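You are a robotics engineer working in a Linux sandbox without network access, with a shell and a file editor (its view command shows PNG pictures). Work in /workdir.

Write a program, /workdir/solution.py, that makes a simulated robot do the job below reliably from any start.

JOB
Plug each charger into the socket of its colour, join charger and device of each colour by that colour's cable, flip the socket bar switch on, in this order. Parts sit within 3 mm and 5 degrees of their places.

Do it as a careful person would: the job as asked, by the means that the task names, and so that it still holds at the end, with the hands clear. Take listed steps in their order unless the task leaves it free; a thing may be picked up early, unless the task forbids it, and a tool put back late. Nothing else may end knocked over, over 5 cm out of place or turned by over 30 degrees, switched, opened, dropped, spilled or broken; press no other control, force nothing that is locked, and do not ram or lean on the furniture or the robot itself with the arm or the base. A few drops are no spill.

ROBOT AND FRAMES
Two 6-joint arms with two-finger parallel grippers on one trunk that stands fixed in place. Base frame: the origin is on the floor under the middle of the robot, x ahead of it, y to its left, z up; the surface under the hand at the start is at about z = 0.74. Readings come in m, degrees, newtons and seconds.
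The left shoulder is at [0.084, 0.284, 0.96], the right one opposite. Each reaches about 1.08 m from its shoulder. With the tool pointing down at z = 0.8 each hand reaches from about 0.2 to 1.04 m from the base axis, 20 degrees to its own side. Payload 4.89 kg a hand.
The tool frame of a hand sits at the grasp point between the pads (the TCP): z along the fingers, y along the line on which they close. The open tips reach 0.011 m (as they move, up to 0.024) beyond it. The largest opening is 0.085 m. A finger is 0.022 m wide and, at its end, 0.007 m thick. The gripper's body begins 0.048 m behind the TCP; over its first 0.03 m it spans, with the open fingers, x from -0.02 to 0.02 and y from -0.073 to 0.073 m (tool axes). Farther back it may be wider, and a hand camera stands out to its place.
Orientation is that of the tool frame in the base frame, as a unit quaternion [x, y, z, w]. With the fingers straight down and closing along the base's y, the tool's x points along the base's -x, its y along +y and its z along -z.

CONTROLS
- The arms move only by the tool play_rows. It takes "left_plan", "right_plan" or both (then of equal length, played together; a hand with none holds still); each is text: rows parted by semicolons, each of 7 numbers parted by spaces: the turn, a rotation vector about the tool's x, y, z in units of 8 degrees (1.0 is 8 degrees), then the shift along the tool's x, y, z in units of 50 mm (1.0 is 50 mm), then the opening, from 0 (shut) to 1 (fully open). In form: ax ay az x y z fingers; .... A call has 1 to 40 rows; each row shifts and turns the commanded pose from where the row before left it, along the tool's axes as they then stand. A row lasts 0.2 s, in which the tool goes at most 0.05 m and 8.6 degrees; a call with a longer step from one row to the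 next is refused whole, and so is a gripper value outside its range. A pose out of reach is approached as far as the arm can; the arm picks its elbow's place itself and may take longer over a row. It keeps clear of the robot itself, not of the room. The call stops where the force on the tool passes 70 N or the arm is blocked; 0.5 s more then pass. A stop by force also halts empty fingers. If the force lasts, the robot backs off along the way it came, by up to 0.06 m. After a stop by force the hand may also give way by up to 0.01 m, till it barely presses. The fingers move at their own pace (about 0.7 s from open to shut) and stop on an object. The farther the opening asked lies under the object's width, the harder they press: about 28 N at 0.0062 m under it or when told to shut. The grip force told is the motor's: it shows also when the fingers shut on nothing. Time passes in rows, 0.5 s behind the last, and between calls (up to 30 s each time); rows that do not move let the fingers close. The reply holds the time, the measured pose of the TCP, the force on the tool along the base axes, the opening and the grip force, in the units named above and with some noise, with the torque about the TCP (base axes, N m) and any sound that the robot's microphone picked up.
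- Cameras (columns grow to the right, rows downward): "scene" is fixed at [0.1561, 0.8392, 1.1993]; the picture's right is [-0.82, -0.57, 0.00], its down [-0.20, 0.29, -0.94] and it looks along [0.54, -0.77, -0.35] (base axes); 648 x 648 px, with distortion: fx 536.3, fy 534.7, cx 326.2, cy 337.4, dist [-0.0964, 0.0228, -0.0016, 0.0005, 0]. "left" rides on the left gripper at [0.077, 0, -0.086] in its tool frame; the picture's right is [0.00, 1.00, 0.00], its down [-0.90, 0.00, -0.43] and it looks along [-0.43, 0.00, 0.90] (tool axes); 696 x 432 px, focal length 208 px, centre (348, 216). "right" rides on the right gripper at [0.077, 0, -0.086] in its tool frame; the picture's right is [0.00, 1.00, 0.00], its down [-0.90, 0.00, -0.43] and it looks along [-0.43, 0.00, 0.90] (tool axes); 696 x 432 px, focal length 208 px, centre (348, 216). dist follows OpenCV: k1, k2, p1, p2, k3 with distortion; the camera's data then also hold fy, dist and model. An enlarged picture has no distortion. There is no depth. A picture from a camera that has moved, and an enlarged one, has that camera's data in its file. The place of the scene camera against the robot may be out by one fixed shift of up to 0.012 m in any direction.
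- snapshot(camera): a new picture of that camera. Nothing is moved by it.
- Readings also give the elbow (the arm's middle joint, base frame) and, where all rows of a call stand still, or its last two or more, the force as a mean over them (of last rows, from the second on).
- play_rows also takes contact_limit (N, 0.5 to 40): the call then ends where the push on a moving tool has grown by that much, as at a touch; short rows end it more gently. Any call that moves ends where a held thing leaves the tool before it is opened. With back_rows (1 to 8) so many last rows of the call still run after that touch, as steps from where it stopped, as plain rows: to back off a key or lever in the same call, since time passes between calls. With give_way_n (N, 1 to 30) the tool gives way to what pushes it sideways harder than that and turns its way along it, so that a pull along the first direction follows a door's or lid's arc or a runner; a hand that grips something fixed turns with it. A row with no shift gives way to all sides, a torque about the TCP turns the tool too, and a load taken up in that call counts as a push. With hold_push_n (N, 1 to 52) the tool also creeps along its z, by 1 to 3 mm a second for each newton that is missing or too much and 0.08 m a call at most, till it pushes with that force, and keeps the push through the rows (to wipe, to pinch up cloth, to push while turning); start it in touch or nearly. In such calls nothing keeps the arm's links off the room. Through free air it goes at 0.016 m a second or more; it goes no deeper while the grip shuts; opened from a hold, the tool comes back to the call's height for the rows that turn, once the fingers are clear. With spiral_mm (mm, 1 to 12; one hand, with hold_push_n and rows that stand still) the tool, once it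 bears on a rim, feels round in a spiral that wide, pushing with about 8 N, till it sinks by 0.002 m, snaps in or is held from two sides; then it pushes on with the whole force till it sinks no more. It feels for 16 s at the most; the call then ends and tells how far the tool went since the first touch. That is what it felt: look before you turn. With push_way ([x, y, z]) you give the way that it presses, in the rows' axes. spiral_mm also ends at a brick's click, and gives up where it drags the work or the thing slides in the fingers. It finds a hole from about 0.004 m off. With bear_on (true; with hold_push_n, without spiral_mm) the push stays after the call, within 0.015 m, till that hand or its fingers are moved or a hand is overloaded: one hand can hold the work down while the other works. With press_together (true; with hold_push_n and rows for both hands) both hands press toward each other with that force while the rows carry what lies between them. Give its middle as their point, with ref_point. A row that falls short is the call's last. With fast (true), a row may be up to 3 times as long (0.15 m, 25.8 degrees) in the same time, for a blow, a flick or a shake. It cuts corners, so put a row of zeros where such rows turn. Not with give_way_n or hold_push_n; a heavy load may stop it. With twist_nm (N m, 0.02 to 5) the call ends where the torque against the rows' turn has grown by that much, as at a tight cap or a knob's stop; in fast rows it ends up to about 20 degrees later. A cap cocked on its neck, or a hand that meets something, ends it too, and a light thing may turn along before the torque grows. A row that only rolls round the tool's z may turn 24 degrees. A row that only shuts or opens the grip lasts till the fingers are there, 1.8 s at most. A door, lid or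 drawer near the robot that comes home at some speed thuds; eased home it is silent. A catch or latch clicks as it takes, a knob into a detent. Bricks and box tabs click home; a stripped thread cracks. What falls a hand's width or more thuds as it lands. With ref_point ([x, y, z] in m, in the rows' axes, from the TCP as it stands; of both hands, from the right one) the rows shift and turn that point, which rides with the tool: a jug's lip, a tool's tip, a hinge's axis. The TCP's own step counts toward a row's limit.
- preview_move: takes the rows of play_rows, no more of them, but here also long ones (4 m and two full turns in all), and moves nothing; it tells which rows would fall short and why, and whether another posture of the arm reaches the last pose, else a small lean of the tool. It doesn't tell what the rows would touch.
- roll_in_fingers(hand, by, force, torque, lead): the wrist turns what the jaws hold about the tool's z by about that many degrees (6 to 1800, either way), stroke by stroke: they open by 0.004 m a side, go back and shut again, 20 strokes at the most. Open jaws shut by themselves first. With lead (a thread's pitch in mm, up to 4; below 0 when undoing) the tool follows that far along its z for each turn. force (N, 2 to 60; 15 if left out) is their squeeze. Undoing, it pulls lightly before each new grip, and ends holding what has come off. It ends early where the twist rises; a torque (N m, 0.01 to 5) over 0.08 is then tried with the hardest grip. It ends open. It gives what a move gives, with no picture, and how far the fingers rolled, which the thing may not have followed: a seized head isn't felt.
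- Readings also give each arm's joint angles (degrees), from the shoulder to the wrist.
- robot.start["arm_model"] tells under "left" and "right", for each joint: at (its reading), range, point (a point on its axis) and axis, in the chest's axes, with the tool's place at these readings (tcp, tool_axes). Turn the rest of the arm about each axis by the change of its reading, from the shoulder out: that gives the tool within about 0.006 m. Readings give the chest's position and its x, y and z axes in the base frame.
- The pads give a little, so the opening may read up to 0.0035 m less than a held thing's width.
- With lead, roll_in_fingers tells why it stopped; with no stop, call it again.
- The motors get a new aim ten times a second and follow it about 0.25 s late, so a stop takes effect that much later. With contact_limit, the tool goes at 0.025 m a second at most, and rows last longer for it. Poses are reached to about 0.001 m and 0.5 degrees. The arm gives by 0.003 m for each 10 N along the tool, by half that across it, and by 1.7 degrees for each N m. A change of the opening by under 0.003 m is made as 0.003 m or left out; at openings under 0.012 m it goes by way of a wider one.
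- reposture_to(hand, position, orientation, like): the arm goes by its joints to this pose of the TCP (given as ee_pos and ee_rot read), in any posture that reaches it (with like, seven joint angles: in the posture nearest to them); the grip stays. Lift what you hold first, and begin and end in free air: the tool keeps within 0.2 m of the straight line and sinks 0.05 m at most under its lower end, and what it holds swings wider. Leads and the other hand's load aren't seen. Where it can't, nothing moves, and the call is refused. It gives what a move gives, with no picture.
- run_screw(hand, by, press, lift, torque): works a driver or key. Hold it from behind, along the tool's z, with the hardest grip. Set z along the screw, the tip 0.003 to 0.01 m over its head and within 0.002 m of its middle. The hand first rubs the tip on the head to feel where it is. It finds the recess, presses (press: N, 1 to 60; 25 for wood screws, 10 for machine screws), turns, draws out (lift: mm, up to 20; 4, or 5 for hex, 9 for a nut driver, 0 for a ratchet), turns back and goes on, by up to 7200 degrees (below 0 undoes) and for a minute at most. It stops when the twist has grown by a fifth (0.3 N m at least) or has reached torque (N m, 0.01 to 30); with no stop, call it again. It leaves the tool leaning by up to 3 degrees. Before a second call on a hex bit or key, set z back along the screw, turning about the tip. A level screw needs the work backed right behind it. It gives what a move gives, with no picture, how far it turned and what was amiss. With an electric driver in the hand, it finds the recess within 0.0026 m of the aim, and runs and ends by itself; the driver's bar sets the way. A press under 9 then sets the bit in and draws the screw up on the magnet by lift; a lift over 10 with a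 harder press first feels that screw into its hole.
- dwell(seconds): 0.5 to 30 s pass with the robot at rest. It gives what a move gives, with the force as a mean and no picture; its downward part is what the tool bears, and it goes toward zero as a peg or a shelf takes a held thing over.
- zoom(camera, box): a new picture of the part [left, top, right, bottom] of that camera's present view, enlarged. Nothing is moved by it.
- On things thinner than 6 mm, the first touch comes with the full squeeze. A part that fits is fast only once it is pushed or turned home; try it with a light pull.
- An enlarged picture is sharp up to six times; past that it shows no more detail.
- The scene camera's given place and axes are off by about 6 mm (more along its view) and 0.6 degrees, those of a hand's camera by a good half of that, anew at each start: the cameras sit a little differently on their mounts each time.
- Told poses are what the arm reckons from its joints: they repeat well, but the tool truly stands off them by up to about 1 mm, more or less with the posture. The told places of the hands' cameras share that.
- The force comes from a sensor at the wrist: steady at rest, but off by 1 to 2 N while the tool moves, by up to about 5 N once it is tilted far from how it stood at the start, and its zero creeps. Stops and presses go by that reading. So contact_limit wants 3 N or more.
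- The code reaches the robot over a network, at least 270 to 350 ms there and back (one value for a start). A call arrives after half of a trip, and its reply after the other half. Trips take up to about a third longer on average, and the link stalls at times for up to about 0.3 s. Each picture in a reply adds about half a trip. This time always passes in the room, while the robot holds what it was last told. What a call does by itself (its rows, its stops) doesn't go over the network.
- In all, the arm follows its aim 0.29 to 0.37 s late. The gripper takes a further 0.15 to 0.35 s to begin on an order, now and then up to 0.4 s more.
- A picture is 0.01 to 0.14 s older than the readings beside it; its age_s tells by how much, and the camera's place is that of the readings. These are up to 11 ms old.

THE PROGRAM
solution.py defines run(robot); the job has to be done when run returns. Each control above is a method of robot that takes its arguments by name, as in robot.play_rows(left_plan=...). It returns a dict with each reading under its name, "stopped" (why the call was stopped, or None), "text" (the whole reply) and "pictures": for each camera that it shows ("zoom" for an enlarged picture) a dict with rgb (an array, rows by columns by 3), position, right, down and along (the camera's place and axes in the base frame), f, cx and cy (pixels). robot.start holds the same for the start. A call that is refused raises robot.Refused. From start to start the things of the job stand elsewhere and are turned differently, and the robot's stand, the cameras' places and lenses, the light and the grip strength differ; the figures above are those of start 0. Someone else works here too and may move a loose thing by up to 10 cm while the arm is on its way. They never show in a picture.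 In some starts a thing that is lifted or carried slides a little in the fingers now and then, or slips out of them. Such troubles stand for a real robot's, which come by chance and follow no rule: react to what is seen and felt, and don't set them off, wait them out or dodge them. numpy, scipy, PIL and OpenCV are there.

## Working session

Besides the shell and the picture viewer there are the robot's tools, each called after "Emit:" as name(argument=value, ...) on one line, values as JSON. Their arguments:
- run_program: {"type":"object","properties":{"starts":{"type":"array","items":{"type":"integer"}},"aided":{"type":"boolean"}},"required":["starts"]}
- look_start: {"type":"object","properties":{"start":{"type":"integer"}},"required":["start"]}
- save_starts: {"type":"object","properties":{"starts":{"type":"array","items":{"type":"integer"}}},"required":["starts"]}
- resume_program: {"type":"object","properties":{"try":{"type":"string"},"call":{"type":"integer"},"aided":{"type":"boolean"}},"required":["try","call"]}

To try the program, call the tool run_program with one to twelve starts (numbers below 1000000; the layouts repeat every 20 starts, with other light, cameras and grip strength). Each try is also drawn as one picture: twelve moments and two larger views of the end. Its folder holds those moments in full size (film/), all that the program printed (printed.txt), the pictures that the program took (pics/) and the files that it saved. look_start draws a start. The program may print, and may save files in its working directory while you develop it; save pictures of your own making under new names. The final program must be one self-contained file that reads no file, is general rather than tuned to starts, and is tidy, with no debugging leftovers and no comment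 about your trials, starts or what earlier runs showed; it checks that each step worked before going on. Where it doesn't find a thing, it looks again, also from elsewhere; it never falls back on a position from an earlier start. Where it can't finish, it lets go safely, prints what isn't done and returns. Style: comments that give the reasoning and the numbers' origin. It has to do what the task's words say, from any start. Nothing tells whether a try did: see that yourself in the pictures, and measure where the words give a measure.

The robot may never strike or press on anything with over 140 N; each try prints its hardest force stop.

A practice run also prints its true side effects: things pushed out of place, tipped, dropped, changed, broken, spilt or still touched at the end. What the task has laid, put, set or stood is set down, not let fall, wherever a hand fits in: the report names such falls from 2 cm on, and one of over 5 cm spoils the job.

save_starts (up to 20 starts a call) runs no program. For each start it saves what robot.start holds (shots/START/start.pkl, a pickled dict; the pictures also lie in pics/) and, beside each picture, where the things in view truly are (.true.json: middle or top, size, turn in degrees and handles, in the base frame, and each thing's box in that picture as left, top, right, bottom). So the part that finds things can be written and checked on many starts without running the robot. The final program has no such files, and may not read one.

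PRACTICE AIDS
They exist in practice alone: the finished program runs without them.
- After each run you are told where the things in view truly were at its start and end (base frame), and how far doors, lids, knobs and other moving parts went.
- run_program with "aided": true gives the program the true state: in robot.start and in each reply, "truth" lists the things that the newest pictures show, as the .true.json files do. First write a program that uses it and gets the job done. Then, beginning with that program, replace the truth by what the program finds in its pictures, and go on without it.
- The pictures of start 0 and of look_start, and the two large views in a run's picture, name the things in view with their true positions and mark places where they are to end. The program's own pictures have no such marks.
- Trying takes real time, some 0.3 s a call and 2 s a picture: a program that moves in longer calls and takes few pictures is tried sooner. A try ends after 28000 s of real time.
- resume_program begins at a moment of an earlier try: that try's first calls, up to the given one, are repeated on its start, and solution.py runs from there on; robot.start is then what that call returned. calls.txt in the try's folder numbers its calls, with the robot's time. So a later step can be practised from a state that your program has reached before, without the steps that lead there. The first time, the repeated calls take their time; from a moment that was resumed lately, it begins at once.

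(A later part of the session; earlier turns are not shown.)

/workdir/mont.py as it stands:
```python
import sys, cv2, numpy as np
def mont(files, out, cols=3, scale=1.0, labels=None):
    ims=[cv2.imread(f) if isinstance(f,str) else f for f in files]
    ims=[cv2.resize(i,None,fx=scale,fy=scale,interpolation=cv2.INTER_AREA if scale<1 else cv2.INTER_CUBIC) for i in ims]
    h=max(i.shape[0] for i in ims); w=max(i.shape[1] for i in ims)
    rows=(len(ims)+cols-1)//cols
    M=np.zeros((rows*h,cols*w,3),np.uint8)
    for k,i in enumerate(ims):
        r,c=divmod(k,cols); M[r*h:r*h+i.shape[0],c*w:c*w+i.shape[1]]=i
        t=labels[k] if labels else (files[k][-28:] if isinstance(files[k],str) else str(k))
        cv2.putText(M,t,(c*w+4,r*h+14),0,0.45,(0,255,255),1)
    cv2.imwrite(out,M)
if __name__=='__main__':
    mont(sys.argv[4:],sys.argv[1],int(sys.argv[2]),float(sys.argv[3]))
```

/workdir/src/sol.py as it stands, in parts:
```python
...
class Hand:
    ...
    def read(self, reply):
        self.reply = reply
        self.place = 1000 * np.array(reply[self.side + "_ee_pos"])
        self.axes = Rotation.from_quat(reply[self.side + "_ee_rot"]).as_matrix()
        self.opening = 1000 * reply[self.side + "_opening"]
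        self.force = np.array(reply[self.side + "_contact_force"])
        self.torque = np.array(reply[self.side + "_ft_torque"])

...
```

```bash
cd /workdir && sed -n 420,940p solution.py
```

```text
    near = local[local[:, 0] < local[:, 0].min() + 12]
    front = axes @ [np.percentile(near[:, 0], 10), near[:, 1].mean()]
    return level(np.r_[front, BOARD_TOP + 10], board.pose[3])


def find_clearings(view, radius):
    """Places on the desk with no colour and no edge within a radius."""
    shade = cv2.GaussianBlur(view.plan(view.layer("dark"), DESK + 4), (0, 0), 2)
    busy = np.hypot(*np.gradient(shade)) > 0.9
    busy |= view.plan(1 - sum(view.mask(colour) for colour in HUES), DESK + 4) < 0.5
    return places_in(ndimage.distance_transform_edt(~busy) > radius)


def find_sockets(view):
    """Each colour's socket: a ring of that colour, upright, with none of it inside or outside."""
    places = np.c_[grid((240, 420), 3.0), np.zeros(161 * 281)] + [0, 0, SOCKET_LEVEL]
    places[:, :2] += view.eye[:2] + [280, 0]
    ring = np.array([[0, y, z] for y in (-29, 29) for z in (-10, 10)]
                    + [[0, y, z] for y in (-14, 14) for z in (-23, 23)])
    pixels = [view.pixel(places[:, None] + size * ring) for size in (0.72, 1.0, 1.28)]
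    contrast = []
    for colour in COLOURS:
        inside, on, outside = (view.sample(view.layer(colour), p) for p in pixels)
        contrast.append(on - np.maximum(inside, outside))
    strongest = np.argmax(np.mean(contrast, 2), 0)      # red and yellow show in each other's layer
    sockets = {}
    for index, colour in enumerate(COLOURS):
        score = np.tanh(contrast[index] / 10).mean(1) * (strongest == index)
        if score.max() > 0.7:
            sockets[colour] = places[score.argmax()]
    if len(sockets) < len(COLOURS):
        return {}
    return in_a_row(sockets)


def in_a_row(sockets):
    """The sockets' poses, all heading square to the line through them."""
    row = np.array(list(sockets.values()))
    yaw = -np.degrees(np.arctan(np.polyfit(row[:, 1], row[:, 0], 1)[0]))
    return {key: level(place, yaw) for key, place in sockets.items()}


def spot(view, colour, kind, glare=False):
    """Rough poses of the things of this colour and kind that lie in a view, the likeliest first."""
    length, width, height = kind.body
    plug, mask, leeway, found = kind in PLUGS, view.mask(colour, glare), [5, 5, 2, 10, 0, 0], []

    def cable_behind(way):
        rear = grid((4, 3, 0), 1.0) - (length / 2 + 8) * X
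        return view.sample(mask, view.pixel(placed(rear, way))).sum()

    def prongs_ahead(way):
        # Two thin lines 12.5 mm apart, light or dark.
        middles = np.c_[[length / 2 + 12] * 4, [0] * 4, [-3, 0, 3, 6]]
        pixels = view.pixel(placed(grid((2, 14, 0), 0.5) + middles[:, None], way))
        shade = view.sample(view.layer("dark"), pixels).reshape(4, 9, -1).mean(1)
        left, right = shade[:, :-10] - shade[:, 5:-5], shade[:, 10:] - shade[:, 5:-5]
        line = np.maximum(np.minimum(left, right), np.minimum(-left, -right))
        return np.minimum(line[:, :-25], line[:, 25:]).max()

    # Cables are 4 mm thick and letters 9 mm high; seen at a slant, a thing's sides add to its size.
    for pose, long, short in patches(view, mask, kind.level, 9 if plug else 15, 1 if plug else 11):
        if not (0.75 * length < long < 1.2 * length + 1.3 * height
                and 0.6 * width < short < 1.2 * width + 1.3 * height
                and view.shows(pose[:3] + corners([long / 2 + 6, long / 2 + 6, 0]))):
            continue
        if plug:
            # The outline tells its kind and its line, the cable which way along that it points.
            ways = [max((level(pose, wrapped(pose[3] + turn + end)) for end in (0, 180)),
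                        key=cable_behind) for turn in (0, 90)]
            pose, support, seen = max(((*fit([view], shape(colour, other), way, leeway, 4), other)
                                       for other in PLUGS for way in ways),
                                      key=lambda trial: trial[1])
            if seen is kind:
                found.append((pose, support))
        else:
            # A charger lies in its tray or 21.5 mm lower on the desk; on its side, 6.5 mm higher.
            lies = [(0, 0), (21.5, 0), (-6.5, 90), (15, 90)] if kind is CHARGER else [(0, 0)]
            sight = (pose[:3] - view.eye) / (view.eye[2] - pose[2])
            fits = [fit([view], shape(colour, kind), pose + [*lower * sight, 0, 0, roll], leeway, 8)
                    for lower, roll in lies]
            pose, support = max(fits, key=lambda pair: pair[1] - 0.15 * toppled(pair[0]))
            ways = [level(pose, wrapped(pose[3] + turn)) for turn in (0, 180)]
            # In doubt, as on its side where one prong hides the other, it is taken to face the bar.
            found.append((max(ways, key=lambda way: prongs_ahead(way) * (not toppled(pose))
                              + 1.5 * np.cos(np.radians(way[3]))), support))
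    return [pose for pose, support in sorted(found, key=lambda pair: -pair[1]) if support > 0.45]


def measure_lying(views, thing, rough):
    """A spotted thing's pose, and how well it fits, from two views.

    The first left open how high it lies, say on a rim or a cable; the second tells."""
    parts, sight = shape(*thing), (rough[:3] - views[0].eye) / (views[0].eye[2] - rough[2])

    def tilted(pose, tilts, shifts, band):
        pose = search(views, parts, [pose + [0, 0, 0, 0, *tilt] for tilt in tilts], shifts, band)
        return fit(views, parts, pose, [5, 5, 3, 5, 8, 8], 1 + band / 3)

    pose = search(views[1:], parts[:1], [rough], grid([26], 1.0) * sight)
    pose, support = fit(views, parts, pose, [5, 5, 3, 5, 3, 3], 3)
    if support < 0.85:                    # it may lie aslant
        trial = tilted(pose, grid((24, 24), 12.0), grid((4, 4, 4), 1.0), 3)
        pose, support = trial if trial[1] > support + 0.05 else (pose, support)
    if support < 0.8 and thing[1] is CHARGER:     # after a fall, it may lie any way up
        shifts = grid([28], 2.0) * sight + grid((4, 4, 0), 2.0)[:, None]
        trial = tilted(rough, grid((36, 90), 18.0), shifts.reshape(-1, 3), 6)
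        pose, support = trial if trial[1] > max(support + 0.05, 0.65) else (pose, support)
    return pose, support


def lettered(view, colour, pose):
    """Whether a charger's top has its print. That gives a contrast of 11 or more, grain up to 5.

    Its lower half is left out, as something beside a toppled charger may hide that."""
    face = grid((16, 12, 0), 0.5).reshape(65, -1, 3) + CHARGER.body[2] / 2 * Z
    upper, contrast = face[..., 1] * np.sin(np.radians(pose[5])) > -2, 0
    for layer in colour, "dark":
        shade = view.sample(view.layer(layer), view.pixel(placed(face, pose)))
        contrast += np.percentile(abs(shade - ndimage.gaussian_filter(shade, 5))[upper], 90)
    return contrast > 7


# ---------------------------------------------------------------- how a camera sits

def match_features(views, target):
    """Pixels of the same spots in all views (NaN where unseen), matched on plans of the desk."""
    scale, half = 0.45, np.array([110, 170])
    corner, size = target[:2] - half, tuple(int(n) for n in 2 * half / scale)
    sift = cv2.SIFT_create(3000, contrastThreshold=0.004)
    features = []
    for view in views:
        grey = cv2.cvtColor(view.picture["rgb"], cv2.COLOR_RGB2GRAY)
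        plan = view.plan(grey, target[2], corner, size, scale)
        shown = cv2.erode(view.plan(np.full_like(grey, 255), target[2], corner, size, scale),
                          disc(21))
        keys = list({key.pt: key for key in sift.detect(plan, shown)}.values())
        for key in keys:
            key.angle = 0                 # all plans lie the same way round
        keys, descriptors = sift.compute(plan, keys)
        if len(keys) < 20:
            raise Trouble("too little detail in the pictures to calibrate a camera")
        places = (np.array([key.pt for key in keys]) - 0.25) * scale + corner
        features.append((np.c_[places, np.full(len(keys), target[2])], descriptors))
    first, first_descriptors = features[0]
    tracks = np.full((len(first), len(views), 2), np.nan)
    tracks[:, 0] = views[0].pixel(first)
    for index in range(1, len(views)):
        places, descriptors = features[index]
        near = (np.linalg.norm(first[:, None] - places, axis=2) < 25).astype(np.uint8)
        for pair in cv2.BFMatcher().knnMatch(first_descriptors, descriptors, k=2, mask=near):
            if len(pair) == 2 and pair[0].distance < 0.75 * pair[1].distance:
                tracks[pair[0].queryIdx, index] = views[index].pixel(places[pair[0].trainIdx])
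    return tracks[(~np.isnan(tracks[..., 0])).sum(1) >= 2]


def solve_mount(pictures, offset, target):
    """The camera's shift (mm) and turn (mrad) on its mount that make the rays of each spot meet.

    The unknowns are in units of their usual spread: 3 mm and 5 mrad for the mount, and for each
    picture 0.12 mm, by which the arm's reading of its place wavers."""
    def mount(unknowns):
        return unknowns[:6] * [3, 3, 3, 5, 5, 5]

    def views_with(unknowns):
        return [View(picture, offset + 0.12 * waver, mount(unknowns), None)
                for picture, waver in zip(pictures, unknowns[6:].reshape(-1, 3))]

    def misses(unknowns, tracks):
        views, seen, pixels = views_with(unknowns), ~np.isnan(tracks[..., 0]), np.nan_to_num(tracks)
        rays = np.stack([view.ray(pixels[:, i]) for i, view in enumerate(views)], 1)
        rays /= np.linalg.norm(rays, axis=2, keepdims=True)
        across = (np.eye(3) - rays[..., None] * rays[..., None, :]) * seen[..., None, None]
        pull = np.einsum("tvij,vj->ti", across, [view.eye for view in views])
        spots = np.linalg.solve(across.sum(1) + 1e-9 * np.eye(3), pull[..., None])[..., 0]
        off = np.stack([view.pixel(spots) for view in views], 1) - pixels
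        return off * seen[..., None], spots

    unknowns = np.zeros(6 + 3 * len(pictures))
    tracks = match_features(views_with(unknowns), target)
    # False matches are shed in rounds, as the pixels allowed shrink to the pictures' noise.
    for noise, allowed in ((4, 25), (2, 8), (1, 3), (0.5, 1.5), (0.4, 1.2)):
        off, spots = misses(unknowns, tracks)
        good = tracks[(abs(off).max((1, 2)) < allowed) & (abs(spots[:, 2] - target[2]) < 60)]
        if len(good) < 30:
            raise Trouble("too few spots agree to calibrate a camera")
        unknowns = least_squares(
            lambda trial: np.r_[softened(misses(trial, good)[0] / noise), trial],
            unknowns, method="lm", xtol=1e-3, ftol=1e-4).x
    return mount(unknowns)


# ---------------------------------------------------------------- a hand

class Hand:
    """One arm with its fingers and camera. Rows are steps, so it keeps the pose last aimed at."""

    def __init__(self, robot, side):
        self.robot, self.side, self.sign = robot, side, 1 if side == "left" else -1
        self.base = 1000 * (np.array(robot.start["chest position"])
                            + robot.start["arm_model"][side]["point"][0])
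        self.read(robot.start)
        self.resync()
        self.asked = OPEN                 # the opening that the next rows ask for
        self.grip = None                  # a held thing's (axes, middle) in the tool frame
        self.width = 0.0                  # and the opening with which it was taken
        self.snapped = False              # whether it has been heard to snap home
        self.mount, self.offsets, self.cast = np.zeros(6), [], None
        self.parked, self.way_back = False, []

    def read(self, reply):
        self.reply = reply
        self.place = 1000 * np.array(reply[self.side + "_ee_pos"])
        self.axes = Rotation.from_quat(reply[self.side + "_ee_rot"]).as_matrix()
        self.opening = 1000 * reply[self.side + "_opening"]
        self.force = np.array(reply[self.side + "_contact_force"])
        self.torque = np.array(reply[self.side + "_ft_torque"])

    def resync(self, lead=0.0):
        """Take the aim from the readings; under load it leads them by what the arm gives."""
        self.aim, self.samples = (self.place + lead, self.axes), 1

    # The arm's links, from its model: 425 and 392 mm, which span 795 mm with the elbow still well
    # bent; the wrist adds 100 mm, stands 133 mm to the side and lies 242 mm behind the TCP.

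    def beyond_reach(self, place, axes=DOWN):
        wrist = place - 242 * axes[:, 2] - self.base
        return np.hypot(wrist[..., 0], wrist[..., 1]) - 100 - np.sqrt(795 ** 2 - wrist[..., 2] ** 2)

    def facing(self, place):
        """The yaw at which the last joint is in the middle of its 350 degrees."""
        x, y = place[:2] - self.base[:2]
        return np.degrees(np.arctan2(y, x) + self.sign * np.arcsin(133 / max(np.hypot(x, y), 200)))

    def can_turn(self, place, yaw):
        return abs(wrapped(yaw - self.facing(place))) < 165

    def can_take(self, pose):
        """Whether it gets at a thing, rolled as that lies, well clear of the parked other hand."""
        axes = tool(pose[3], 0, np.clip(slant(pose)[1], -40, 40))
        return (self.beyond_reach(pose[:3] + 25 * Z, axes) < -5 and self.can_turn(pose, pose[3])
                and distance(pose, PARKED * [1, -self.sign, 1]) > 200)

    def rows(self, way, step):
        rows, (place, axes) = [], self.aim
        for goal, goal_axes in way:
            ends = []
            for p, a in ((place, axes), (goal, goal_axes)):
                yaw, pitch, roll = angles(a @ DOWN)
                ends.append(np.r_[p, self.facing(p) + wrapped(yaw - self.facing(p)), pitch, roll])
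            change = ends[1] - ends[0]
            count = max(np.linalg.norm(change[:3]) / step, np.linalg.norm(change[3:]) / 7.5, 1)
            for pose in np.linspace(*ends, int(np.ceil(count)) + 1)[1:]:
                turn = Rotation.from_matrix(axes.T @ tool(*pose[3:])).as_rotvec(degrees=True)
                rows.append([*turn / 8, *axes.T @ (pose[:3] - place) / 50])
                place, axes = pose[:3], tool(*pose[3:])
        return rows

    def play(self, rows, **options):
        for first in range(0, len(rows), 40):
            plan = "; ".join(" ".join(f"{value:.5f}" for value in [*row, self.asked / OPEN])
                             for row in rows[first:first + 40])
            try:
                self.read(self.robot.play_rows(**{self.side + "_plan": plan}, **options))
            except self.robot.Refused as refusal:
                self.resync()
                raise Trouble(f"the {self.side} arm refused a move ({refusal})") from refusal
            self.parked = False
            self.snapped |= "snap" in self.reply["text"]
            if self.reply["stopped"]:
                break
        if self.grip and self.opening < self.width - 4:
            self.grip = None
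            self.resync()
            raise Trouble("it slipped out of the fingers")

    def go(self, *way, step=45, still=1, free=True):
        """Move through (place, axes) poses; free says that the hand is to end in free air."""
        self.play(self.rows(way, step) + [[0] * 6] * still)
        self.aim = way[-1]
        miss = self.place - self.aim[0]
        if self.reply["stopped"] or np.linalg.norm(miss) > 40:
            self.resync()
            raise Trouble(f"the {self.side} hand did not get where it was sent")
        if free and np.linalg.norm(miss) > 2:
            self.resync()
        elif free:
            # Poses are reached to some 0.4 mm; the mean of the misses is the error of the aim kept.
            self.samples = min(self.samples + 1, 6)
            turn = Rotation.from_matrix(self.axes @ self.aim[1].T).as_rotvec() / self.samples
            self.aim = (self.aim[0] + miss / self.samples,
                        Rotation.from_rotvec(turn).as_matrix() @ self.aim[1])

    def travel(self, place, axes):
        """Take the empty hand over everything to a pose, or as near to it as the arm reaches."""
        outward = np.r_[place[:2] - self.base[:2], 0]
        place = place - max(self.beyond_reach(place, axes), 0) * outward / np.linalg.norm(outward)
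        way = [(place, axes)]
        if distance(place, self.aim[0]) > 70:
            if place[2] < CLEAR:
                way.insert(0, (np.r_[place[:2], CLEAR], axes))
            if self.aim[0][2] < CLEAR:
                way.insert(0, (np.r_[self.aim[0][:2], CLEAR], self.aim[1]))
        self.go(*way)

    def park(self):
        """Draw back and up on the arm's own side, out of the other's way."""
        if self.way_back:
            way, self.way_back = self.way_back, []
            self.go(*way)
        if not self.parked:
            self.travel(PARKED * [1, self.sign, 1], DOWN)
            self.parked = True

    def touch(self, near, beyond, axes, force=5):
        """Go briskly to near and slowly on toward beyond; says whether something was met."""
        brisk, self.aim = self.rows([(near, axes)], 5), (near, axes)
        self.play(brisk + self.rows([(beyond, axes)], 1.2), contact_limit=force)
        self.aim = beyond, axes
        if self.reply["stopped"]:
            self.resync()
        return bool(self.reply["stopped"])

    def press(self, way, force, seconds, **options):
        """Push along a way with a steady force, which builds up by some 25 N a second."""
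        self.play([[0] * 6] * round(seconds / 0.2), hold_push_n=force,
                  push_way=[float(value) for value in self.axes.T @ way], **options)
        self.resync(0.0 if self.reply["stopped"] else way * max(-self.force @ way, 0) / STIFFNESS)

    def bearing_side(self):
        """Which fingertip stands on something, by the torque of a press: +1 for the left one."""
        unloaded = self.torque
        self.press(-Z, 10, 1.0)
        return np.sign(np.cross(Z, self.torque - unloaded) @ self.axes[:, 1])

    def fingers(self, opening):
        self.asked = opening
        self.play([[0] * 6])

    def regard_as_held(self, pose):
        self.grip = self.axes.T @ turned(*pose[3:]), self.axes.T @ (pose[:3] - self.place)

    def held_pose(self):
        return np.r_[self.place + self.axes @ self.grip[1], angles(self.axes @ self.grip[0])]

    def bringing(self, pose):
        """The tool's (place, axes) that put the held thing at a pose."""
        axes = turned(*pose[3:]) @ self.grip[0].T
        return pose[:3] - axes @ self.grip[1], axes

    def let_go(self):
        """Open by 4 mm a side, too little to meet a neighbour, and rise straight out."""
        self.grip = None
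        self.fingers(min(self.opening + 8, OPEN))
        clear = np.r_[self.place[:2], max(self.place[2] + 30, CLEAR)]
        self.go((self.place + 30 * Z, self.axes), (clear, tool(angles(self.axes @ DOWN)[0])))

    def look(self, points=None, box=(0, 0, *PICTURE)):
        """A picture enlarged to take in these points, six times at most; else of a box."""
        if points is not None:
            seen = ((points - self.place - self.axes @ CAMERA) @ self.axes @ CAMERA_AXES
                    - self.mount[:3])
            pixels = FOCAL * seen[:, :2] / seen[:, 2:] + PICTURE / 2
            half = PICTURE / 2 * np.clip((np.ptp(pixels, axis=0) / PICTURE).max(), 1 / 6, 1)
            middle = np.clip((pixels.min(0) + pixels.max(0)) / 2, half, PICTURE - half)
            box = np.rint([*middle - half, *middle + half])
        picture = self.robot.zoom(camera=self.side, box=[int(v) for v in box])["pictures"]["zoom"]
        # The camera's told place has a small fixed offset from where the arm's readings put it.
        self.offsets.append(1000 * np.array(picture["position"]) - self.place - self.axes @ CAMERA)
        if self.cast is None:
            self.cast = colour_cast(picture["rgb"])
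        return View(picture, self.offset(), self.mount, self.cast)

    def offset(self):
        return np.median(self.offsets[:9], 0)

    def overlook(self, x, y, up=340):
        """A picture of the desk around (x, y) from high up, cut off short of the fingers."""
        self.asked = OPEN
        self.travel(np.array([x - up / 4, y, DESK + up]), tool(0, 15))
        return self.look(box=(146, 0, 550, 251))

    def calibrate(self, target):
        """The camera sits some mm off its told place. Looks at one spot, turned about every axis,
        show by how much; one from farther away tells a turn on the mount from a shift."""
        self.asked, pictures = OPEN, []
        sight = np.array([-0.3, 0, 0.954])    # in the tool frame, clear of the fingers
        for shift, turn in (((0, 0, 0), (0, 0, 0)), ((0, 70, 0), (0, 0, 0)),
                            ((0, 0, 0), (35, 0, 20)), ((-20, 0, 0), (0, 22, 0)),
                            ((0, 0, 0), (-35, 0, -20)), ((-50, -40, 0), (0, 0, 0)),
                            ((-45, 0, 140), (0, 0, 0))):
            axes = tool(*turn)
            self.travel(target + shift - axes @ (250 * sight + CAMERA), axes)
            pictures.append(self.look(target + corners([70, 130, 0])).picture)
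        self.mount = solve_mount(pictures, self.offset(), target)


# ---------------------------------------------------------------- the job

class Job:
    """What is known of the desk, and the steps of the work. A thing is a (colour, kind) pair."""

    def __init__(self, robot):
        self.left, self.right = Hand(robot, "left"), Hand(robot, "right")
        self.middles = {}                 # hand: the middle of its half of the things
        self.board = self.rests = self.bar = None
        self.ports = {}                   # thing: the opening that it goes into
        self.loose = {}                   # thing: where it was last seen lying
        self.seated = {}                  # thing: where it sits, plugged in
        self.failures = Counter()         # thing: how many goes at it have failed

    def other(self, hand):
        return self.right if hand is self.left else self.left

    def plugger(self, thing):
        """The hand that plugs a thing in. For a device, the other has to get round to the board."""
        if thing[1] is SMALL and self.ports[thing][1] < self.board.pose[1] + self.board.half[1] / 2:
            return self.right
        return self.left

    # Finding things.

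    def get_bearings(self):
        for hand in self.left, self.right:
            for x, y in (540, 250), (420, 150), (660, 350):
                hand.travel(np.array([x, hand.sign * y, DESK + 340]), tool(0, 10))
                self.middles[hand] = middle_of_things(hand.look(), hand.sign)
                if self.middles[hand] is not None:
                    break
            else:
                raise Trouble(f"nothing is to be seen on the {hand.side} of the desk")

        def survey(hand, half, turn):
            self.other(hand).park()
            hand.calibrate(np.r_[self.middles[hand] - [40, hand.sign * 30 * turn], BOARD_TOP - 3])
            half(turn)

        self.retry(partial(survey, self.right, self.survey_board), 4)
        self.retry(partial(survey, self.left, self.survey_bar), 4)

    @staticmethod
    def retry(step, times=3):
        """Do a step until it works; it is told which turn this is, so as to vary its way."""
        for turn in range(times):
            try:
                return step(turn)
            except Trouble as trouble:
                if turn == times - 1:
                    raise trouble
        return None

    def overlook(self, hand, turn):
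        """A picture of a hand's half of the desk, from another place at each turn."""
        self.other(hand).park()
        ahead, outward = [(0, 0), (70, 110), (-130, -90), (-130, 170)][turn % 4]
        return hand.overlook(*self.middles[hand] + [ahead, hand.sign * outward])

    def survey_board(self, turn):
        view = self.overlook(self.right, turn)
        self.board = find_board(view) or self.board
        devices = {(colour, SMALL): find_device(view, self.board, colour)
                   for colour in COLOURS if self.board and (colour, SMALL) not in self.seated}
        if not self.board or any(pose is None for pose in devices.values()):
            raise Trouble("the board with the devices is not to be seen")
        self.rests = find_rests(view, self.board)
        if not len(self.rests):
            raise Trouble("the board has no bare place to hold it by")
        self.ports.update(devices)
        self.note_loose(view)

    def survey_bar(self, turn):
        view = self.overlook(self.left, turn)
        sockets = find_sockets(view)
        if not sockets:
            raise Trouble("the four sockets are not to be seen")
        self.ports.update({(colour, CHARGER): pose for colour, pose in sockets.items()})
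        self.bar = np.mean(list(sockets.values()), 0)
        self.note_loose(view)
        # The close pictures give the bar's heading to a tenth of a degree.
        things = sorted(((colour, CHARGER) for colour in COLOURS), key=lambda t: self.ports[t][1])
        self.ports.update(in_a_row({thing: self.measure_port(self.left, thing)
                                    for thing in things}))
        self.bar = np.mean([self.ports[thing] for thing in things], 0)

    def bar_area(self):
        """The bar, 400 mm long, and the desk behind it that it hides."""
        return Area(shifted(self.bar, 95), (100, 220))

    def lying(self, view, thing):
        """Like spot, less the devices, socket frames and rocker, which have the same colours."""
        fixtures = [Area(shifted(self.board.pose, 40), self.board.half + [30, -10])]
        if self.bar is not None:
            fixtures.append(self.bar_area())
        for glare in False, True:         # sunlit desk passes for glare, so that comes second
            found = [pose for pose in spot(view, *thing, glare)
                     if not any(within(area, pose) for area in fixtures)]
            if found:
                break
        return found

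    def note_loose(self, view):
        for thing in THINGS:
            if thing not in self.seated and (found := self.lying(view, thing)):
                self.loose[thing] = found[0]

    def seek(self, thing):
        """Look for a thing that is not where it was: round there first, then all over the desk."""
        last = self.loose.pop(thing, None)
        hand = self.left if last is None or last[1] > -60 else self.right
        if last is not None:
            self.other(hand).park()
            self.note_loose(hand.overlook(last[0] - 30, last[1], up=270))
        for turn in range(8):
            if thing not in self.loose:
                self.note_loose(self.overlook((hand, self.other(hand))[turn % 2], turn // 2))
        if thing not in self.loose:
            raise Trouble(f"the {name(thing)} is not to be seen")

    def locate(self, hand, thing):
        """Measure a loose thing from both sides. Says False if it lies elsewhere than thought."""
        guess, kind = self.loose[thing], thing[1]
```

```bash
cd /workdir && sed -n 940,1444p solution.py
```

```text
        guess, kind = self.loose[thing], thing[1]

        def look_from(pose, side, spread):
            up = 92 if kind in PLUGS else 100     # it shows above the fingers, at 0.2 mm a pixel
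            hand.travel(shifted(pose, 0, side, up)[:3], tool(guess[3]))
            return hand.look(pose[:3] + corners([spread, spread, 0]))

        first = look_from(guess, -30, kind.body[0] + 22)
        found = self.lying(first, thing) or self.lying(hand.look(), thing)
        if not found:
            self.seek(thing)
            return False
        pose = self.loose[thing] = min(found, key=lambda pose: distance(pose, guess))
        if not (first.shows(pose[:3] + corners([tip(kind), tip(kind), 0]))
                and abs(wrapped(pose[3] - guess[3])) < 25 and hand.can_take(pose)):
            return False
        views = [first, look_from(pose, 30, tip(kind) + 12)]
        pose, support = measure_lying(views, thing, pose)
        if support <= 0.5:
            return False
        # A charger's outline is the same upside down, but then its port would not take the plug.
        if kind is CHARGER and (self.failures[thing] or toppled(pose)):
            if toppled(pose):
                views = [look_from(pose, -110 * np.sin(np.radians(pose[5])), tip(kind))]
            if not any(lettered(view, thing[0], pose) for view in views):
                pose[5] = wrapped(pose[5] + 180)
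        self.loose[thing] = pose
        return hand.can_take(pose)

    def measure_port(self, hand, thing):
        """Measure the opening that a thing goes into, from both sides and with empty fingers."""
        colour, kind = thing
        guess = self.ports[thing]
        doubt = {CHARGER: (9, 8, 5), WIDE: (2, 3, 3), SMALL: (8, 12, 10)}[kind]
        parts, views, hand.asked = port_shape(colour, kind), [], OPEN
        for side in -30, 30:
            place = shifted(guess, -55, side, 60 if kind is CHARGER else 45)[:3]
            hand.travel(place, tool(guess[3]))
            views.append(hand.look(guess[:3] + corners(abs(parts[0].vertices).max(0) + doubt)))
        pose = search(views, parts, [guess], grid(doubt, 1.0 if kind is CHARGER else 0.5))
        pose, support = fit(views, parts, pose, [3, 3, 3, 0, 0, 1], 1)
        if support < 0.5:
            raise Trouble(f"the opening for the {name(thing)} is not to be seen")
        return level(pose, guess[3])

    # Handling.

    def pick(self, hand, thing, turn, squarely):
        """Grip a thing. Unless it has to sit squarely, a plug may be caught by two opposite edges,
        and then seems up to 2.4 mm wider; wide and small plugs differ by 3.5 mm."""
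        pose = np.r_[self.loose[thing][:4], slant(self.loose[thing])]
        if thing[1] is CHARGER:
            width = self.straddle_charger(hand, thing, turn)
        else:
            # A round plug's roll is hard to see, so at every other go a slight one counts as none.
            pose[5] *= turn % 2 or abs(pose[5]) > 16
            width = self.straddle_plug(hand, thing, turn, pose[5] * squarely)
        hand.fingers(0)
        if not -1.6 < hand.opening - width < (1.0 if squarely else 2.6):
            raise Trouble(f"the fingers closed to {hand.opening:.1f} mm on the {name(thing)}")
        across = hand.axes[:, 1]          # the pads centre it along this line
        pose[:3] -= across * ((pose[:3] - hand.place) @ across)
        hand.width = width
        hand.regard_as_held(pose)

    def straddle_charger(self, hand, thing, turn):
        """Lower the open fingers round a charger; returns its width between them."""
        pose, (length, width, _) = self.loose[thing], CHARGER.body
        # By its upper two thirds: the fingertips then stay clear of the tray.
        axes, height, hand.asked = tool(pose[3]), 13, width + (18, 12)[turn % 2]
        if self.awkward(thing):
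            # End to end then. To turn it up, the hand starts leaning toward the side of the print.
            lean = 20 * np.sign(pose[5]) * toppled(pose)
            side = max((1, -1), key=lambda side: (
                hand.can_turn(pose, pose[3] + 90 * side), side * lean,
                -abs(wrapped(pose[3] + 90 * side - hand.facing(pose)))))
            axes, width, hand.asked = tool(pose[3] + 90 * side, abs(lean)), length, length + 12
            # This far open, the fingertips reach 18 mm past the TCP; they stay 2 mm off the prongs.
            height = 20 + abs(axes[:, 2] @ turned(*pose[3:]))[1:] @ CHARGER.nose[1:] / 2
        place = pose[:3] - height * axes[:, 2]
        hand.go((place + 32 * Z, axes), step=25)
        if hand.touch(place, place, axes, 8) and hand.place[2] > place[2] + 3:
            raise Trouble(f"a finger met something beside the {name(thing)}")
        return width

    def straddle_plug(self, hand, thing, turn, roll):
        """The same for a plug, rolled with it where its twisted cable holds it aslant.

        The pads are nearly as long as its body, so they keep 3 mm back from the front. The
        fingertips feel for the floor and stay just over it, to take as much of it as they can."""
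        pose, (_, width, height) = self.loose[thing], thing[1].body
        axes, play = tool(pose[3], 0, roll), 5 if roll else (7, 5, 12)[turn % 3]
        up, hand.asked = -axes[:, 2], width + play
        # Rolled, the outer edge of the lower fingertip, which is 7 mm thick, meets the floor early.
        early = (play / 2 + 7) * np.tan(np.radians(abs(roll)))
        place = shifted(pose, -3)[:3] + (FINGERTIP - height / 2 + early) * up

        def over_floor():                 # pictures may put a plug in its tray 3.5 mm too low
            return (hand.place - place) @ up - np.clip(thing[1].level - pose[2], 0, 3.5)

        hand.go((place + 18 * up, axes), step=20)
        hand.touch(place + 4 * up, place - 3 * up, axes)
        # From 6 mm up, a finger is twice as thick, so it meets a rim or a plug 3 mm over the floor.
        # That will do for a grip. Higher up, the fingers close loosely and shove the plug clear.
        for least, most, shove in (1.5, height + 1, 0), (3.6, height - 1, 8), (3.6, height - 1, 8):
            if least < over_floor() < most and not roll:
                above = np.r_[place[:2], hand.place[2] + 0.6]
                aside = -shove * hand.bearing_side() * axes[:, 1] if shove else 0
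                place, hand.asked = place + aside, width + 2
                hand.go((above, axes), still=4)
                hand.go((above + aside, axes), step=3)
                hand.touch(above + aside, place - 3 * Z, axes)
        if over_floor() > 3.6:            # opening as they bear on it, the fingers drag it aside
            hand.press(-Z, 6, 0.8)
            hand.asked += 24
            hand.press(-Z, 6, 1.2)
            raise Trouble(f"a finger met something beside the {name(thing)}")
        # Reaching below a plug, the fingertips would catch on the board in front of its port.
        rise = (hand.place - place) @ up + (0.3 if roll or over_floor() > 1.5 else 1.2)
        hand.go((place + max(rise, -2 if roll else 0.5) * up, axes))
        return width

    @staticmethod
    def see_held(hand, thing, *also):
        """Measure how a thing sits in the fingers, where it may have slid. Returns the picture,
        which also shows the points given."""
        pose, kind = hand.held_pose(), thing[1]
        parts, play = shape(*thing, held=True), 0.6 * kind.body[2]
        frame = placed([*corners(np.divide(kind.body, 2) + [play, 0, 0]), (tip(kind) + 5) * X],
                       pose)
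        view = hand.look(np.vstack([frame, frame - play * Z, *also]))

        # One picture tells the height by the size alone: a charger's to a mm or two, a plug's
        # not at all. Short of a charger's plain slide, the grasp knows better.
        def best_fit(sinks, pitches):
            poses = [pose + [0, 0, -sink, 0, pitch, 0] for sink in sinks for pitch in pitches]
            slides = grid((play + 1, 0, 0), play / 16) @ turned(pose[3]).T
            return fit([view], parts, search([view], parts, poses, slides, band=6),
                       [3, 1, 3, 1, 4, 0] if kind is CHARGER else [3, 1, 0, 1, 1.5, 0], 2)

        found, support = best_fit([0], [0])
        if support < (0.72 if kind is CHARGER else 0.55):
            slid = best_fit(np.linspace(0, 1.2 * play, 9) if kind is CHARGER else [0],
                            range(-30, 31, 5))
            found, support = slid if slid[1] > support + 0.1 else (found, support)
        if abs(found[2] - pose[2]) < 3:
            found[:3] += (found[:3] - view.eye) * (pose[2] - found[2]) / (found[2] - view.eye[2])
        if support > 0.5:
            hand.regard_as_held(found)
        # To make up for more than 18 degrees, the gripper would lean into the bar or the devices.
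        if support <= 0.5 or abs(angles(DOWN @ hand.grip[0])[1]) > 18:
            raise Trouble(f"the {name(thing)} does not sit in the fingers as it should")
        return view

    def tall_things(self, but):
        chargers = [pose for thing, pose in {**self.loose, **self.seated}.items()
                    if thing[1] is CHARGER and thing != but]
        return [self.board, *(Area(pose, np.divide(CHARGER.body[:2], 2)) for pose in chargers)]

    def carry(self, hand, thing, goal, spare=0):
        """Bring the held thing over a goal: low and round the tall things, else over them."""
        start, kind = hand.held_pose(), thing[1]
        (x0, y0), (x1, y1), back = start[:2], goal[:2], min(start[0], goal[0]) - 80
        for bends in [], [(x0, y1)], [(x1, y0)], [(back, y0), (back, y1)]:
            path, underside = np.array([(x0, y0), *bends, (x1, y1)]), CARRY
            passed = np.linspace(path[:-1], path[1:], 60).reshape(-1, 2)
            if not any(within(area, passed, tip(kind) + 2).any()
                       for area in self.tall_things(thing)):
                break
        else:
            path, underside = path[[0, -1]], TALLEST_DEVICE + 8
        height = max(underside + spare + kind.body[2] / 2, start[2])
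        way = [np.r_[x0, y0, height, start[3:5], 0],
               *(level([*bend, height], goal[3]) for bend in path[1:]),
               np.r_[x1, y1, height, goal[3:]]]
        hand.go(*map(hand.bringing, way), step=24)

    def lay_down(self, hand, thing, goal, doubt=0):
        """Set the held thing down at a goal, feeling for the surface, and let go. doubt is how
        much lower than thought it may hang."""
        self.carry(hand, thing, goal, doubt)
        place, axes = hand.bringing(goal)
        hand.touch(place + (4 + doubt) * Z, place - 25 * Z, axes)
        self.loose[thing] = hand.held_pose()
        hand.let_go()

    def turn_up(self, hand, thing, goal):
        """Lay a toppled charger down rolled by 75 degrees: it settles on the next face, some 3 mm
        lower, while the hand, which leans by 55 degrees then, still clears the desk."""
        lay = self.loose[thing]
        hand.regard_as_held(level(hand.held_pose(), lay[3]))
        side = np.sign(wrapped(angles(hand.axes @ DOWN)[0] - lay[3]))
        # Heading away from the shoulder, it has the hand lean across the arm, which costs no reach.
        # Taken from the wrong side, it is only laid that way, to be rolled the next time.
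        goal = np.r_[goal[:3], hand.facing(goal), 0, -75 * side * (side * lay[5] > 0)]
        self.lay_down(hand, thing, goal, doubt=10)
        self.loose[thing][5] = 0

    def clear_place(self, hand, thing):
        """The nearest place with room for a thing and fingers that its plugger reaches as well."""
        taker, pose, port = self.plugger(thing), self.loose[thing], self.ports[thing]
        view = hand.overlook(pose[0] - 60, pose[1] + 60 * taker.sign)
        places = find_clearings(view, tip(thing[1]) + 6)
        places = np.c_[places, np.full(len(places), thing[1].level)]
        good = np.maximum(*(one.beyond_reach(places + 25 * Z) for one in (hand, taker))) < -45
        leans = self.is_toppled(thing)    # a leaning hand needs more room, also from the trunk
        good &= np.hypot(*places.T[:2]) > 480 * leans
        for area in *self.tall_things(thing), self.bar_area():
            good &= ~within(area, places, 110 if leans else 70)
        if not good.any():
            raise Trouble(f"there is no room to put the {name(thing)} down and take it anew")
        place = places[good][np.linalg.norm(places[good] - pose[:3], axis=1).argmin()]
        # It is laid heading for its port, so that a cable trails behind it.
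        return level(place, np.degrees(np.arctan2(port[1] - place[1], port[0] - place[0])))

    def is_toppled(self, thing):
        return thing[1] is CHARGER and toppled(self.loose[thing])

    def awkward(self, thing):
        """Whether a charger has toppled, or lacks the 22 mm that a finger needs on each side."""
        fingers = placed(grid((14, CHARGER.body[1] / 2 + 22, 0), 2.0), self.loose[thing])
        hemmed_in = any(within(area, fingers).any() for area in self.tall_things(thing))
        return (thing[1] is CHARGER and hemmed_in) or self.is_toppled(thing)

    def fetch(self, thing, turn):
        """Get a thing into the hand that plugs it in. One that this hand can't take as it needs
        to is first moved to a clear place."""
        plugger = self.plugger(thing)
        for _ in range(7):
            if thing not in self.loose or not (plugger.can_take(self.loose[thing])
                                               or self.other(plugger).can_take(self.loose[thing])):
                self.seek(thing)
            hand = plugger if plugger.can_take(self.loose[thing]) else self.other(plugger)
            if not hand.can_take(self.loose[thing]):
                raise Trouble(f"the {name(thing)} lies out of reach")
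            self.other(hand).park()
            direct = hand is plugger and not self.awkward(thing)
            goal = None if direct else self.clear_place(hand, thing)
            hand.asked = thing[1].body[1] + 22
            if self.locate(hand, thing) and not (direct and self.awkward(thing)):
                self.pick(hand, thing, turn, direct)
                if direct:
                    return
                (self.turn_up if self.is_toppled(thing) else self.lay_down)(hand, thing, goal)
        raise Trouble(f"the {name(thing)} could not be made out")

    def hold_board(self, hand, port):
        """Bear down on bare wood behind the devices: loose, the board slides at a third of the
        push that a plug needs, and held far to one side, it turns. The hand leans in from its own
        side to leave the other room, and leans more where that takes it nearer to the port."""
        wanted, options = shifted(port, 148, hand.sign * 45), []
        for yaw, lean in (108, 38), (119, 48):
            axes = tool(self.board.pose[3] + hand.sign * yaw, -lean)
            places = (np.c_[self.rests, np.full(len(self.rests), BOARD_TOP)]
                      - axes @ [-11, 0, FINGERTIP])
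            costs = (np.linalg.norm(self.rests - wanted[:2], axis=1) + 1.5 * lean
                     + 10 * np.maximum(hand.beyond_reach(places, axes) + 5, 0))
            options.append((costs.min(), places[costs.argmin()], axes))
        _, place, axes = min(options, key=lambda option: option[0])
        aside = np.array([min(place[0] - 40, 820), hand.sign * 290, DESK + 210])
        way = [(aside, tool(hand.sign * 60)), (place + [0, hand.sign * 50, 90], axes),
               (place + 14 * Z, axes)]
        hand.asked, hand.way_back = 0, way[::-1]
        hand.go(*way)
        if not hand.touch(place + 5 * Z, place - 7 * Z, axes) or hand.place[2] > place[2] + 6:
            raise Trouble("the fingers did not come to rest on the board")
        # The jolt of a snap adds some 25 N, which has to stay under the 70 N that stop the arms.
        hand.press(-Z, 34, 2.2, bear_on=True)
        if hand.force[2] < 20:
            raise Trouble("the fingers do not bear on the board")

    def take_aim(self, hand, thing):
        """See the held thing and its opening in one picture, which cancels the camera's errors.

        Returns the line of sight, along which one picture tells least."""
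        port, opening = self.ports[thing], port_shape(*thing)
        if thing[1] is CHARGER:           # it hides most of its socket
            view = self.see_held(hand, thing)
        else:
            # Picking up a plug beside the board may have pushed that away by a finger's thickness.
            away = 5 * (thing[1] is SMALL)
            view = self.see_held(hand, thing,
                                 placed(opening[0].vertices + (4 + 2 * away) * X, port))
            port = search([view], opening, [shifted(port, away)], grid((3 + away, 3, 0), 0.4))
            port, support = fit([view], opening, port, [2, 2, 0, 0, 0, 0], 0.8)
            if support < 0.4:
                raise Trouble(f"the opening for the {name(thing)} is not where it was")
            self.ports[thing] = port
        return placed(tip(thing[1]) * X, hand.held_pose()) - view.eye

    def insert(self, hand, thing):
        """Push the held thing home. Where it stands on the face instead, that tells how far along
        the line of sight it really is, and the next go is aimed the better for it."""
        kind, stood = thing[1], None
        way, home = turned(self.ports[thing][3])[:, 0], kind.nose[0]

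        def before(gap):
            return hand.bringing(shifted(self.ports[thing], -tip(kind) - gap))

        def nose(place, axes):
            in_tool = hand.grip[1] + tip(kind) * hand.grip[0] @ X
            return place + axes @ in_tool - self.ports[thing][:3]

        def depth():
            return nose(hand.place, hand.axes) @ way

        def entered():
            return depth() > max(met + 0.8, home / 5)

        for turn in range(6):
            # A stop by force ends the other hand's press, too.
            bearing = hand.reply[self.other(hand).side + "_contact_force"][2]
            if kind is SMALL and stood and bearing < 15:
                raise Trouble("the other hand no longer bears on the board")
            sight = self.take_aim(hand, thing)
            if stood and nose(*stood) @ way < 5:
                pose = hand.held_pose()
                pose[:3] -= max(nose(*stood) @ way, -5) * sight / (sight @ way)
                hand.regard_as_held(pose)
            hand.go(before(2.5), step=5)
            hand.snapped = False
            hand.touch(before(2.5)[0], *before(-6), 4)
            met = depth()
            if met > -3:                  # else it has slid in the fingers, and is far off
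                hand.press(way, 9, 1.0)
                # Feeling round drags what a plug goes into, so there it waits for the second go.
                if not entered() and (turn > 0 or kind is CHARGER):
                    hand.press(way, 9, 0.4, spiral_mm=2 if turn < 3 else 4)
                # A device gives a mm or two in its bay, so there only the full push tells.
                if entered() or kind is SMALL:
                    hand.press(way, kind.push, 2.2)
                # Deeper than home with no snap, it is sliding in the fingers or shoving the board.
                if (entered() and depth() < (home - 1 if hand.snapped else home + 2.5)
                        and not hand.reply["stopped"]):
                    hand.press(way, 1.3 * kind.push, 1.6)
            stood = hand.place, hand.axes
            if hand.snapped:
                # What a plug has dragged off the line by more than a mm is taken back.
                aside = nose(*stood) - depth() * way
                dragged = aside * (1 - 1 / max(np.linalg.norm(aside), 1)) * (kind in PLUGS)
                hand.go((hand.place - dragged, hand.axes), step=3, free=False)
                return
            hand.go(stood, (hand.place - way * (max(depth(), 0) + 3), hand.axes), before(9), step=5)
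        raise Trouble(f"the {name(thing)} does not go in")

    def plug_in(self, thing):
        (colour, kind), turn = thing, self.failures[thing]
        hand, holder = self.plugger(thing), self.other(self.plugger(thing))
        if kind is SMALL and turn > 0:    # the board may have moved; if it's hidden, the port tells
            with suppress(Trouble):
                self.retry(self.survey_board, 2)
        holder.park()
        if kind in PLUGS:
            self.ports[thing] = self.measure_port(hand, thing)
        self.fetch(thing, turn)
        # It comes in straight from far enough to clear the neighbours in their sockets.
        port = self.ports[thing]
        self.carry(hand, thing, shifted(port, -tip(kind) - (65 if kind is CHARGER else 35)))
        self.see_held(hand, thing)
        higher = hand.held_pose()[2] - port[2]
        above, axes = hand.bringing(shifted(port, -tip(kind) - 20, 0, higher))
        low = hand.bringing(shifted(port, -tip(kind) - 20, 0, 2))[0]
        hand.go((above, axes), step=12)
        if kind is CHARGER and hand.touch(low, low, axes, 8):
            raise Trouble(f"something lies in front of the {colour} socket")
        hand.go((low, axes), hand.bringing(shifted(port, -tip(kind) - 9)), step=12)
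        if kind is SMALL:
            self.hold_board(holder, port)
        self.insert(hand, thing)
        self.seated[thing] = hand.held_pose()
        del self.loose[thing]
        if kind is CHARGER:
            self.ports[colour, WIDE] = shifted(self.ports[thing], -CHARGER.body[0])
        hand.let_go()
        holder.park()

    def put_back(self, hand, thing):
        """A charger goes back where it lay. A plug goes back only a little, clear of the other
        plugs: pushed far, its cable loops and rolls it over."""
        goal, kind, held = self.loose.pop(thing), thing[1], hand.held_pose()
        if kind in PLUGS:
            goals = [shifted(held, -50, side, kind.level - held[2]) for side in (0, 45, -45)]
            goal = max(goals, key=lambda goal: min([45, *(distance(goal, other)
                                                          for other in self.loose.values())]))
        self.lay_down(hand, thing, level(goal, goal[3]), doubt=kind.body[2])

    def recover(self, thing):
        """After a failed go: leave the board, put back what is still held, lift the hands clear."""
        for hand in sorted((self.left, self.right), key=lambda hand: not hand.way_back):
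            with suppress(Trouble):
                if hand.way_back:
                    hand.park()
                elif hand.grip:
                    self.put_back(hand, thing)
            with suppress(Trouble):
                if hand.grip or hand.place[2] < CLEAR - 30:
                    hand.let_go()

    def next_thing(self):
        """Chargers first, the nearest to the bar leading. Then the plugs, sparing at first those
        whose cable would come to lie over another cable's plug, and a cable's small end before its
        wide. What has failed twice waits for the others, which may be in its way."""
        def rank(thing):
            (colour, kind), pose = thing, self.loose.get(thing, np.zeros(2))
            if kind is CHARGER:
                return 0, self.failures[thing] // 2, -pose[0]
            if thing not in self.ports:
                return (2,)
            lane = Area(shifted(self.ports[thing], -100), (100, 60))
            covers = any(within(lane, lying)
                         for other, lying in self.loose.items() if other[0] != colour)
            return (1, self.failures[thing] // 2, covers,
                    kind is WIDE and (colour, SMALL) not in self.seated, kind is WIDE,
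                    distance(pose, self.ports[thing]))

        return min((thing for thing in THINGS if thing not in self.seated), key=rank)

    def inspect(self):
        """See from above that each part is still in its place; those that are not are done anew."""
        for hand, kinds in (self.right, [SMALL]), (self.left, [CHARGER, WIDE]):
            self.other(hand).park()
            things = [thing for thing in self.seated if thing[1] in kinds]
            x, y = np.mean([self.seated[thing][:2] for thing in things], 0)
            view = hand.overlook(x - 40, y, up=240)
            for colour, kind in things:
                # Its top is looked for up to 9 mm off, as the board creeps a little with each push.
                top = grid((0.35 * kind.body[0], 0.3 * kind.body[1], 0), 1.5) + kind.body[2] / 2 * Z
                places = placed(top, self.seated[colour, kind]) + grid((9, 9, 0), 1.5)[:, None]
                shown = view.sample(view.mask(colour, glare=True), view.pixel(places)).mean(1).max()
                if shown < 0.6:
                    del self.seated[colour, kind]
                    self.failures[colour, kind] += 1

    def see_rocker(self, guess):
        views, hand = [], self.left
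        hand.asked = OPEN
        for side in -30, 30:
            hand.travel(shifted(guess, -20, side, 62)[:3], tool(guess[3], 10))
            views.append(hand.look(guess[:3] + corners([42, 35, 0])))
        found = spot(views[0], "red", ROCKER) or spot(views[0], "red", ROCKER, glare=True)
        if not found:
            raise Trouble("the switch is not to be seen")
        pose, parts = level(found[0], guess[3]), shape("red", ROCKER)
        sight = (pose[:3] - views[0].eye) / (views[0].eye[2] - pose[2])
        pose = search(views, parts, [pose + [0, 0, 0, 0, pitch, 0] for pitch in (-6, 0, 6)],
                      (grid([8], 0.5) * sight + grid((3, 0, 0), 0.5)[:, None]).reshape(-1, 3))
        pose, support = fit(views, parts, pose, [3, 3, 3, 2, 8, 0], 1.5)
        if support < 0.5:
            raise Trouble("the switch could not be made out")
        return pose

    def switch_on(self, turn):
        """The rocker sits on top of the bar's middle. Its far end is marked ON, and stands
        6 degrees up while it is off."""
        hand = self.left
        self.right.park()
        rocker = self.see_rocker(np.r_[shifted(self.bar, 24 + 10 * (turn % 2))[:2], ROCKER.level,
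                                       self.bar[3:]])
        if rocker[4] > -2:
            # Leaning forward, the fingers reach farther and press with their near edge alone.
            axes = tool(rocker[3], 20)
            place = placed([13, 0, ROCKER.body[2] / 2], rocker) - axes @ [11, 0, FINGERTIP]
            hand.asked = 0
            hand.go((place + 25 * Z, axes), still=3)
            hand.touch(place + 4 * Z, place - 12 * Z, axes, 10 + 6 * turn)
            hand.go((place + 30 * Z, axes))
            rocker = self.see_rocker(level(rocker, rocker[3]))
        if rocker[4] > -2:
            raise Trouble("the switch did not go over")

    def work(self):
        self.get_bearings()
        while len(self.seated) < len(THINGS):
            if self.next_thing()[1] is CHARGER:   # it or its neighbours may have been moved
                self.note_loose(self.overlook(self.left, 0))
            thing = self.next_thing()
            try:
                self.plug_in(thing)
            except Trouble as trouble:
                self.recover(thing)
                self.failures[thing] += 1
                if self.failures[thing] >= 7:
                    raise
            if len(self.seated) == len(THINGS):
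                self.inspect()
        self.retry(self.switch_on)


THINGS = [(colour, kind) for kind in (CHARGER, WIDE, SMALL) for colour in COLOURS]


def name(thing):
    return f"{thing[0]} {thing[1].name}"


def run(robot):
    job = Job(robot)
    try:
        job.work()
    except (Trouble, robot.Refused) as trouble:
        undone = [name(thing) for thing in THINGS if thing not in job.seated]
        print(f"Stopped: {trouble}. Not done: {', '.join(undone + ['switch'])}.")
    for hand in job.left, job.right:
        with suppress(Trouble):
            hand.park()
```

```bash
cd /workdir && python3 - <<'E'
import glob,cv2
from mont import mont
fs=[];lb=[]
for d in sorted(glob.glob('runs/033_start*')):
    z=sorted(glob.glob(d+'/pics/*_zoom.png'),key=lambda s:int(s.split('/')[-1].split('_')[0]))
    fs+= [z[-3],z[-1]]; lb+=[d[-3:]+' before',d[-3:]+' after']
    print(d,len(open(d+'/calls.txt').read().splitlines()),z[-4:], repr(open(d+'/printed.txt').read()[:200]))
mont(fs[:12],'tmp/sw_a.png',4,0.6,lb[:12]); mont(fs[12:],'tmp/sw_b.png',4,0.6,lb[12:])
E
```

```text
runs/033_start200 409 ['runs/033_start200/pics/451_zoom.png', 'runs/033_start200/pics/453_zoom.png', 'runs/033_start200/pics/458_zoom.png', 'runs/033_start200/pics/460_zoom.png'] ''
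runs/033_start202 424 ['runs/033_start202/pics/466_zoom.png', 'runs/033_start202/pics/468_zoom.png', 'runs/033_start202/pics/473_zoom.png', 'runs/033_start202/pics/475_zoom.png'] ''
runs/033_start203 418 ['runs/033_start203/pics/459_zoom.png', 'runs/033_start203/pics/461_zoom.png', 'runs/033_start203/pics/466_zoom.png', 'runs/033_start203/pics/468_zoom.png'] ''
runs/033_start204 406 ['runs/033_start204/pics/446_zoom.png', 'runs/033_start204/pics/448_zoom.png', 'runs/033_start204/pics/453_zoom.png', 'runs/033_start204/pics/455_zoom.png'] ''
runs/033_start206 395 ['runs/033_start206/pics/435_zoom.png', 'runs/033_start206/pics/437_zoom.png', 'runs/033_start206/pics/442_zoom.png', 'runs/033_start206/pics/444_zoom.png'] ''
runs/033_start208 400 ['runs/033_start208/pics/441_zoom.png', 'runs/033_start208/pics/443_zoom.png', 'runs/033_start208/pics/448_zoom.png', 'runs/033_start208/pics/450_zoom.png'] ''
runs/033_start210 478 ['runs/033_start210/pics/523_zoom.png', 'runs/033_start210/pics/525_zoom.png', 'runs/033_start210/pics/530_zoom.png', 'runs/033_start210/pics/532_zoom.png'] ''
runs/033_start212 423 ['runs/033_start212/pics/465_zoom.png', 'runs/033_start212/pics/467_zoom.png', 'runs/033_start212/pics/472_zoom.png', 'runs/033_start212/pics/474_zoom.png'] ''
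runs/033_start214 422 ['runs/033_start214/pics/465_zoom.png', 'runs/033_start214/pics/467_zoom.png', 'runs/033_start214/pics/472_zoom.png', 'runs/033_start214/pics/474_zoom.png'] ''
runs/033_start215 394 ['runs/033_start215/pics/433_zoom.png', 'runs/033_start215/pics/435_zoom.png', 'runs/033_start215/pics/440_zoom.png', 'runs/033_start215/pics/443_zoom.png'] ''
runs/033_start217 387 ['runs/033_start217/pics/427_zoom.png', 'runs/033_start217/pics/429_zoom.png', 'runs/033_start217/pics/434_zoom.png', 'runs/033_start217/pics/436_zoom.png'] ''
runs/033_start218 442 ['runs/033_start218/pics/484_zoom.png', 'runs/033_start218/pics/486_zoom.png', 'runs/033_start218/pics/491_zoom.png', 'runs/033_start218/pics/493_zoom.png'] ''
```

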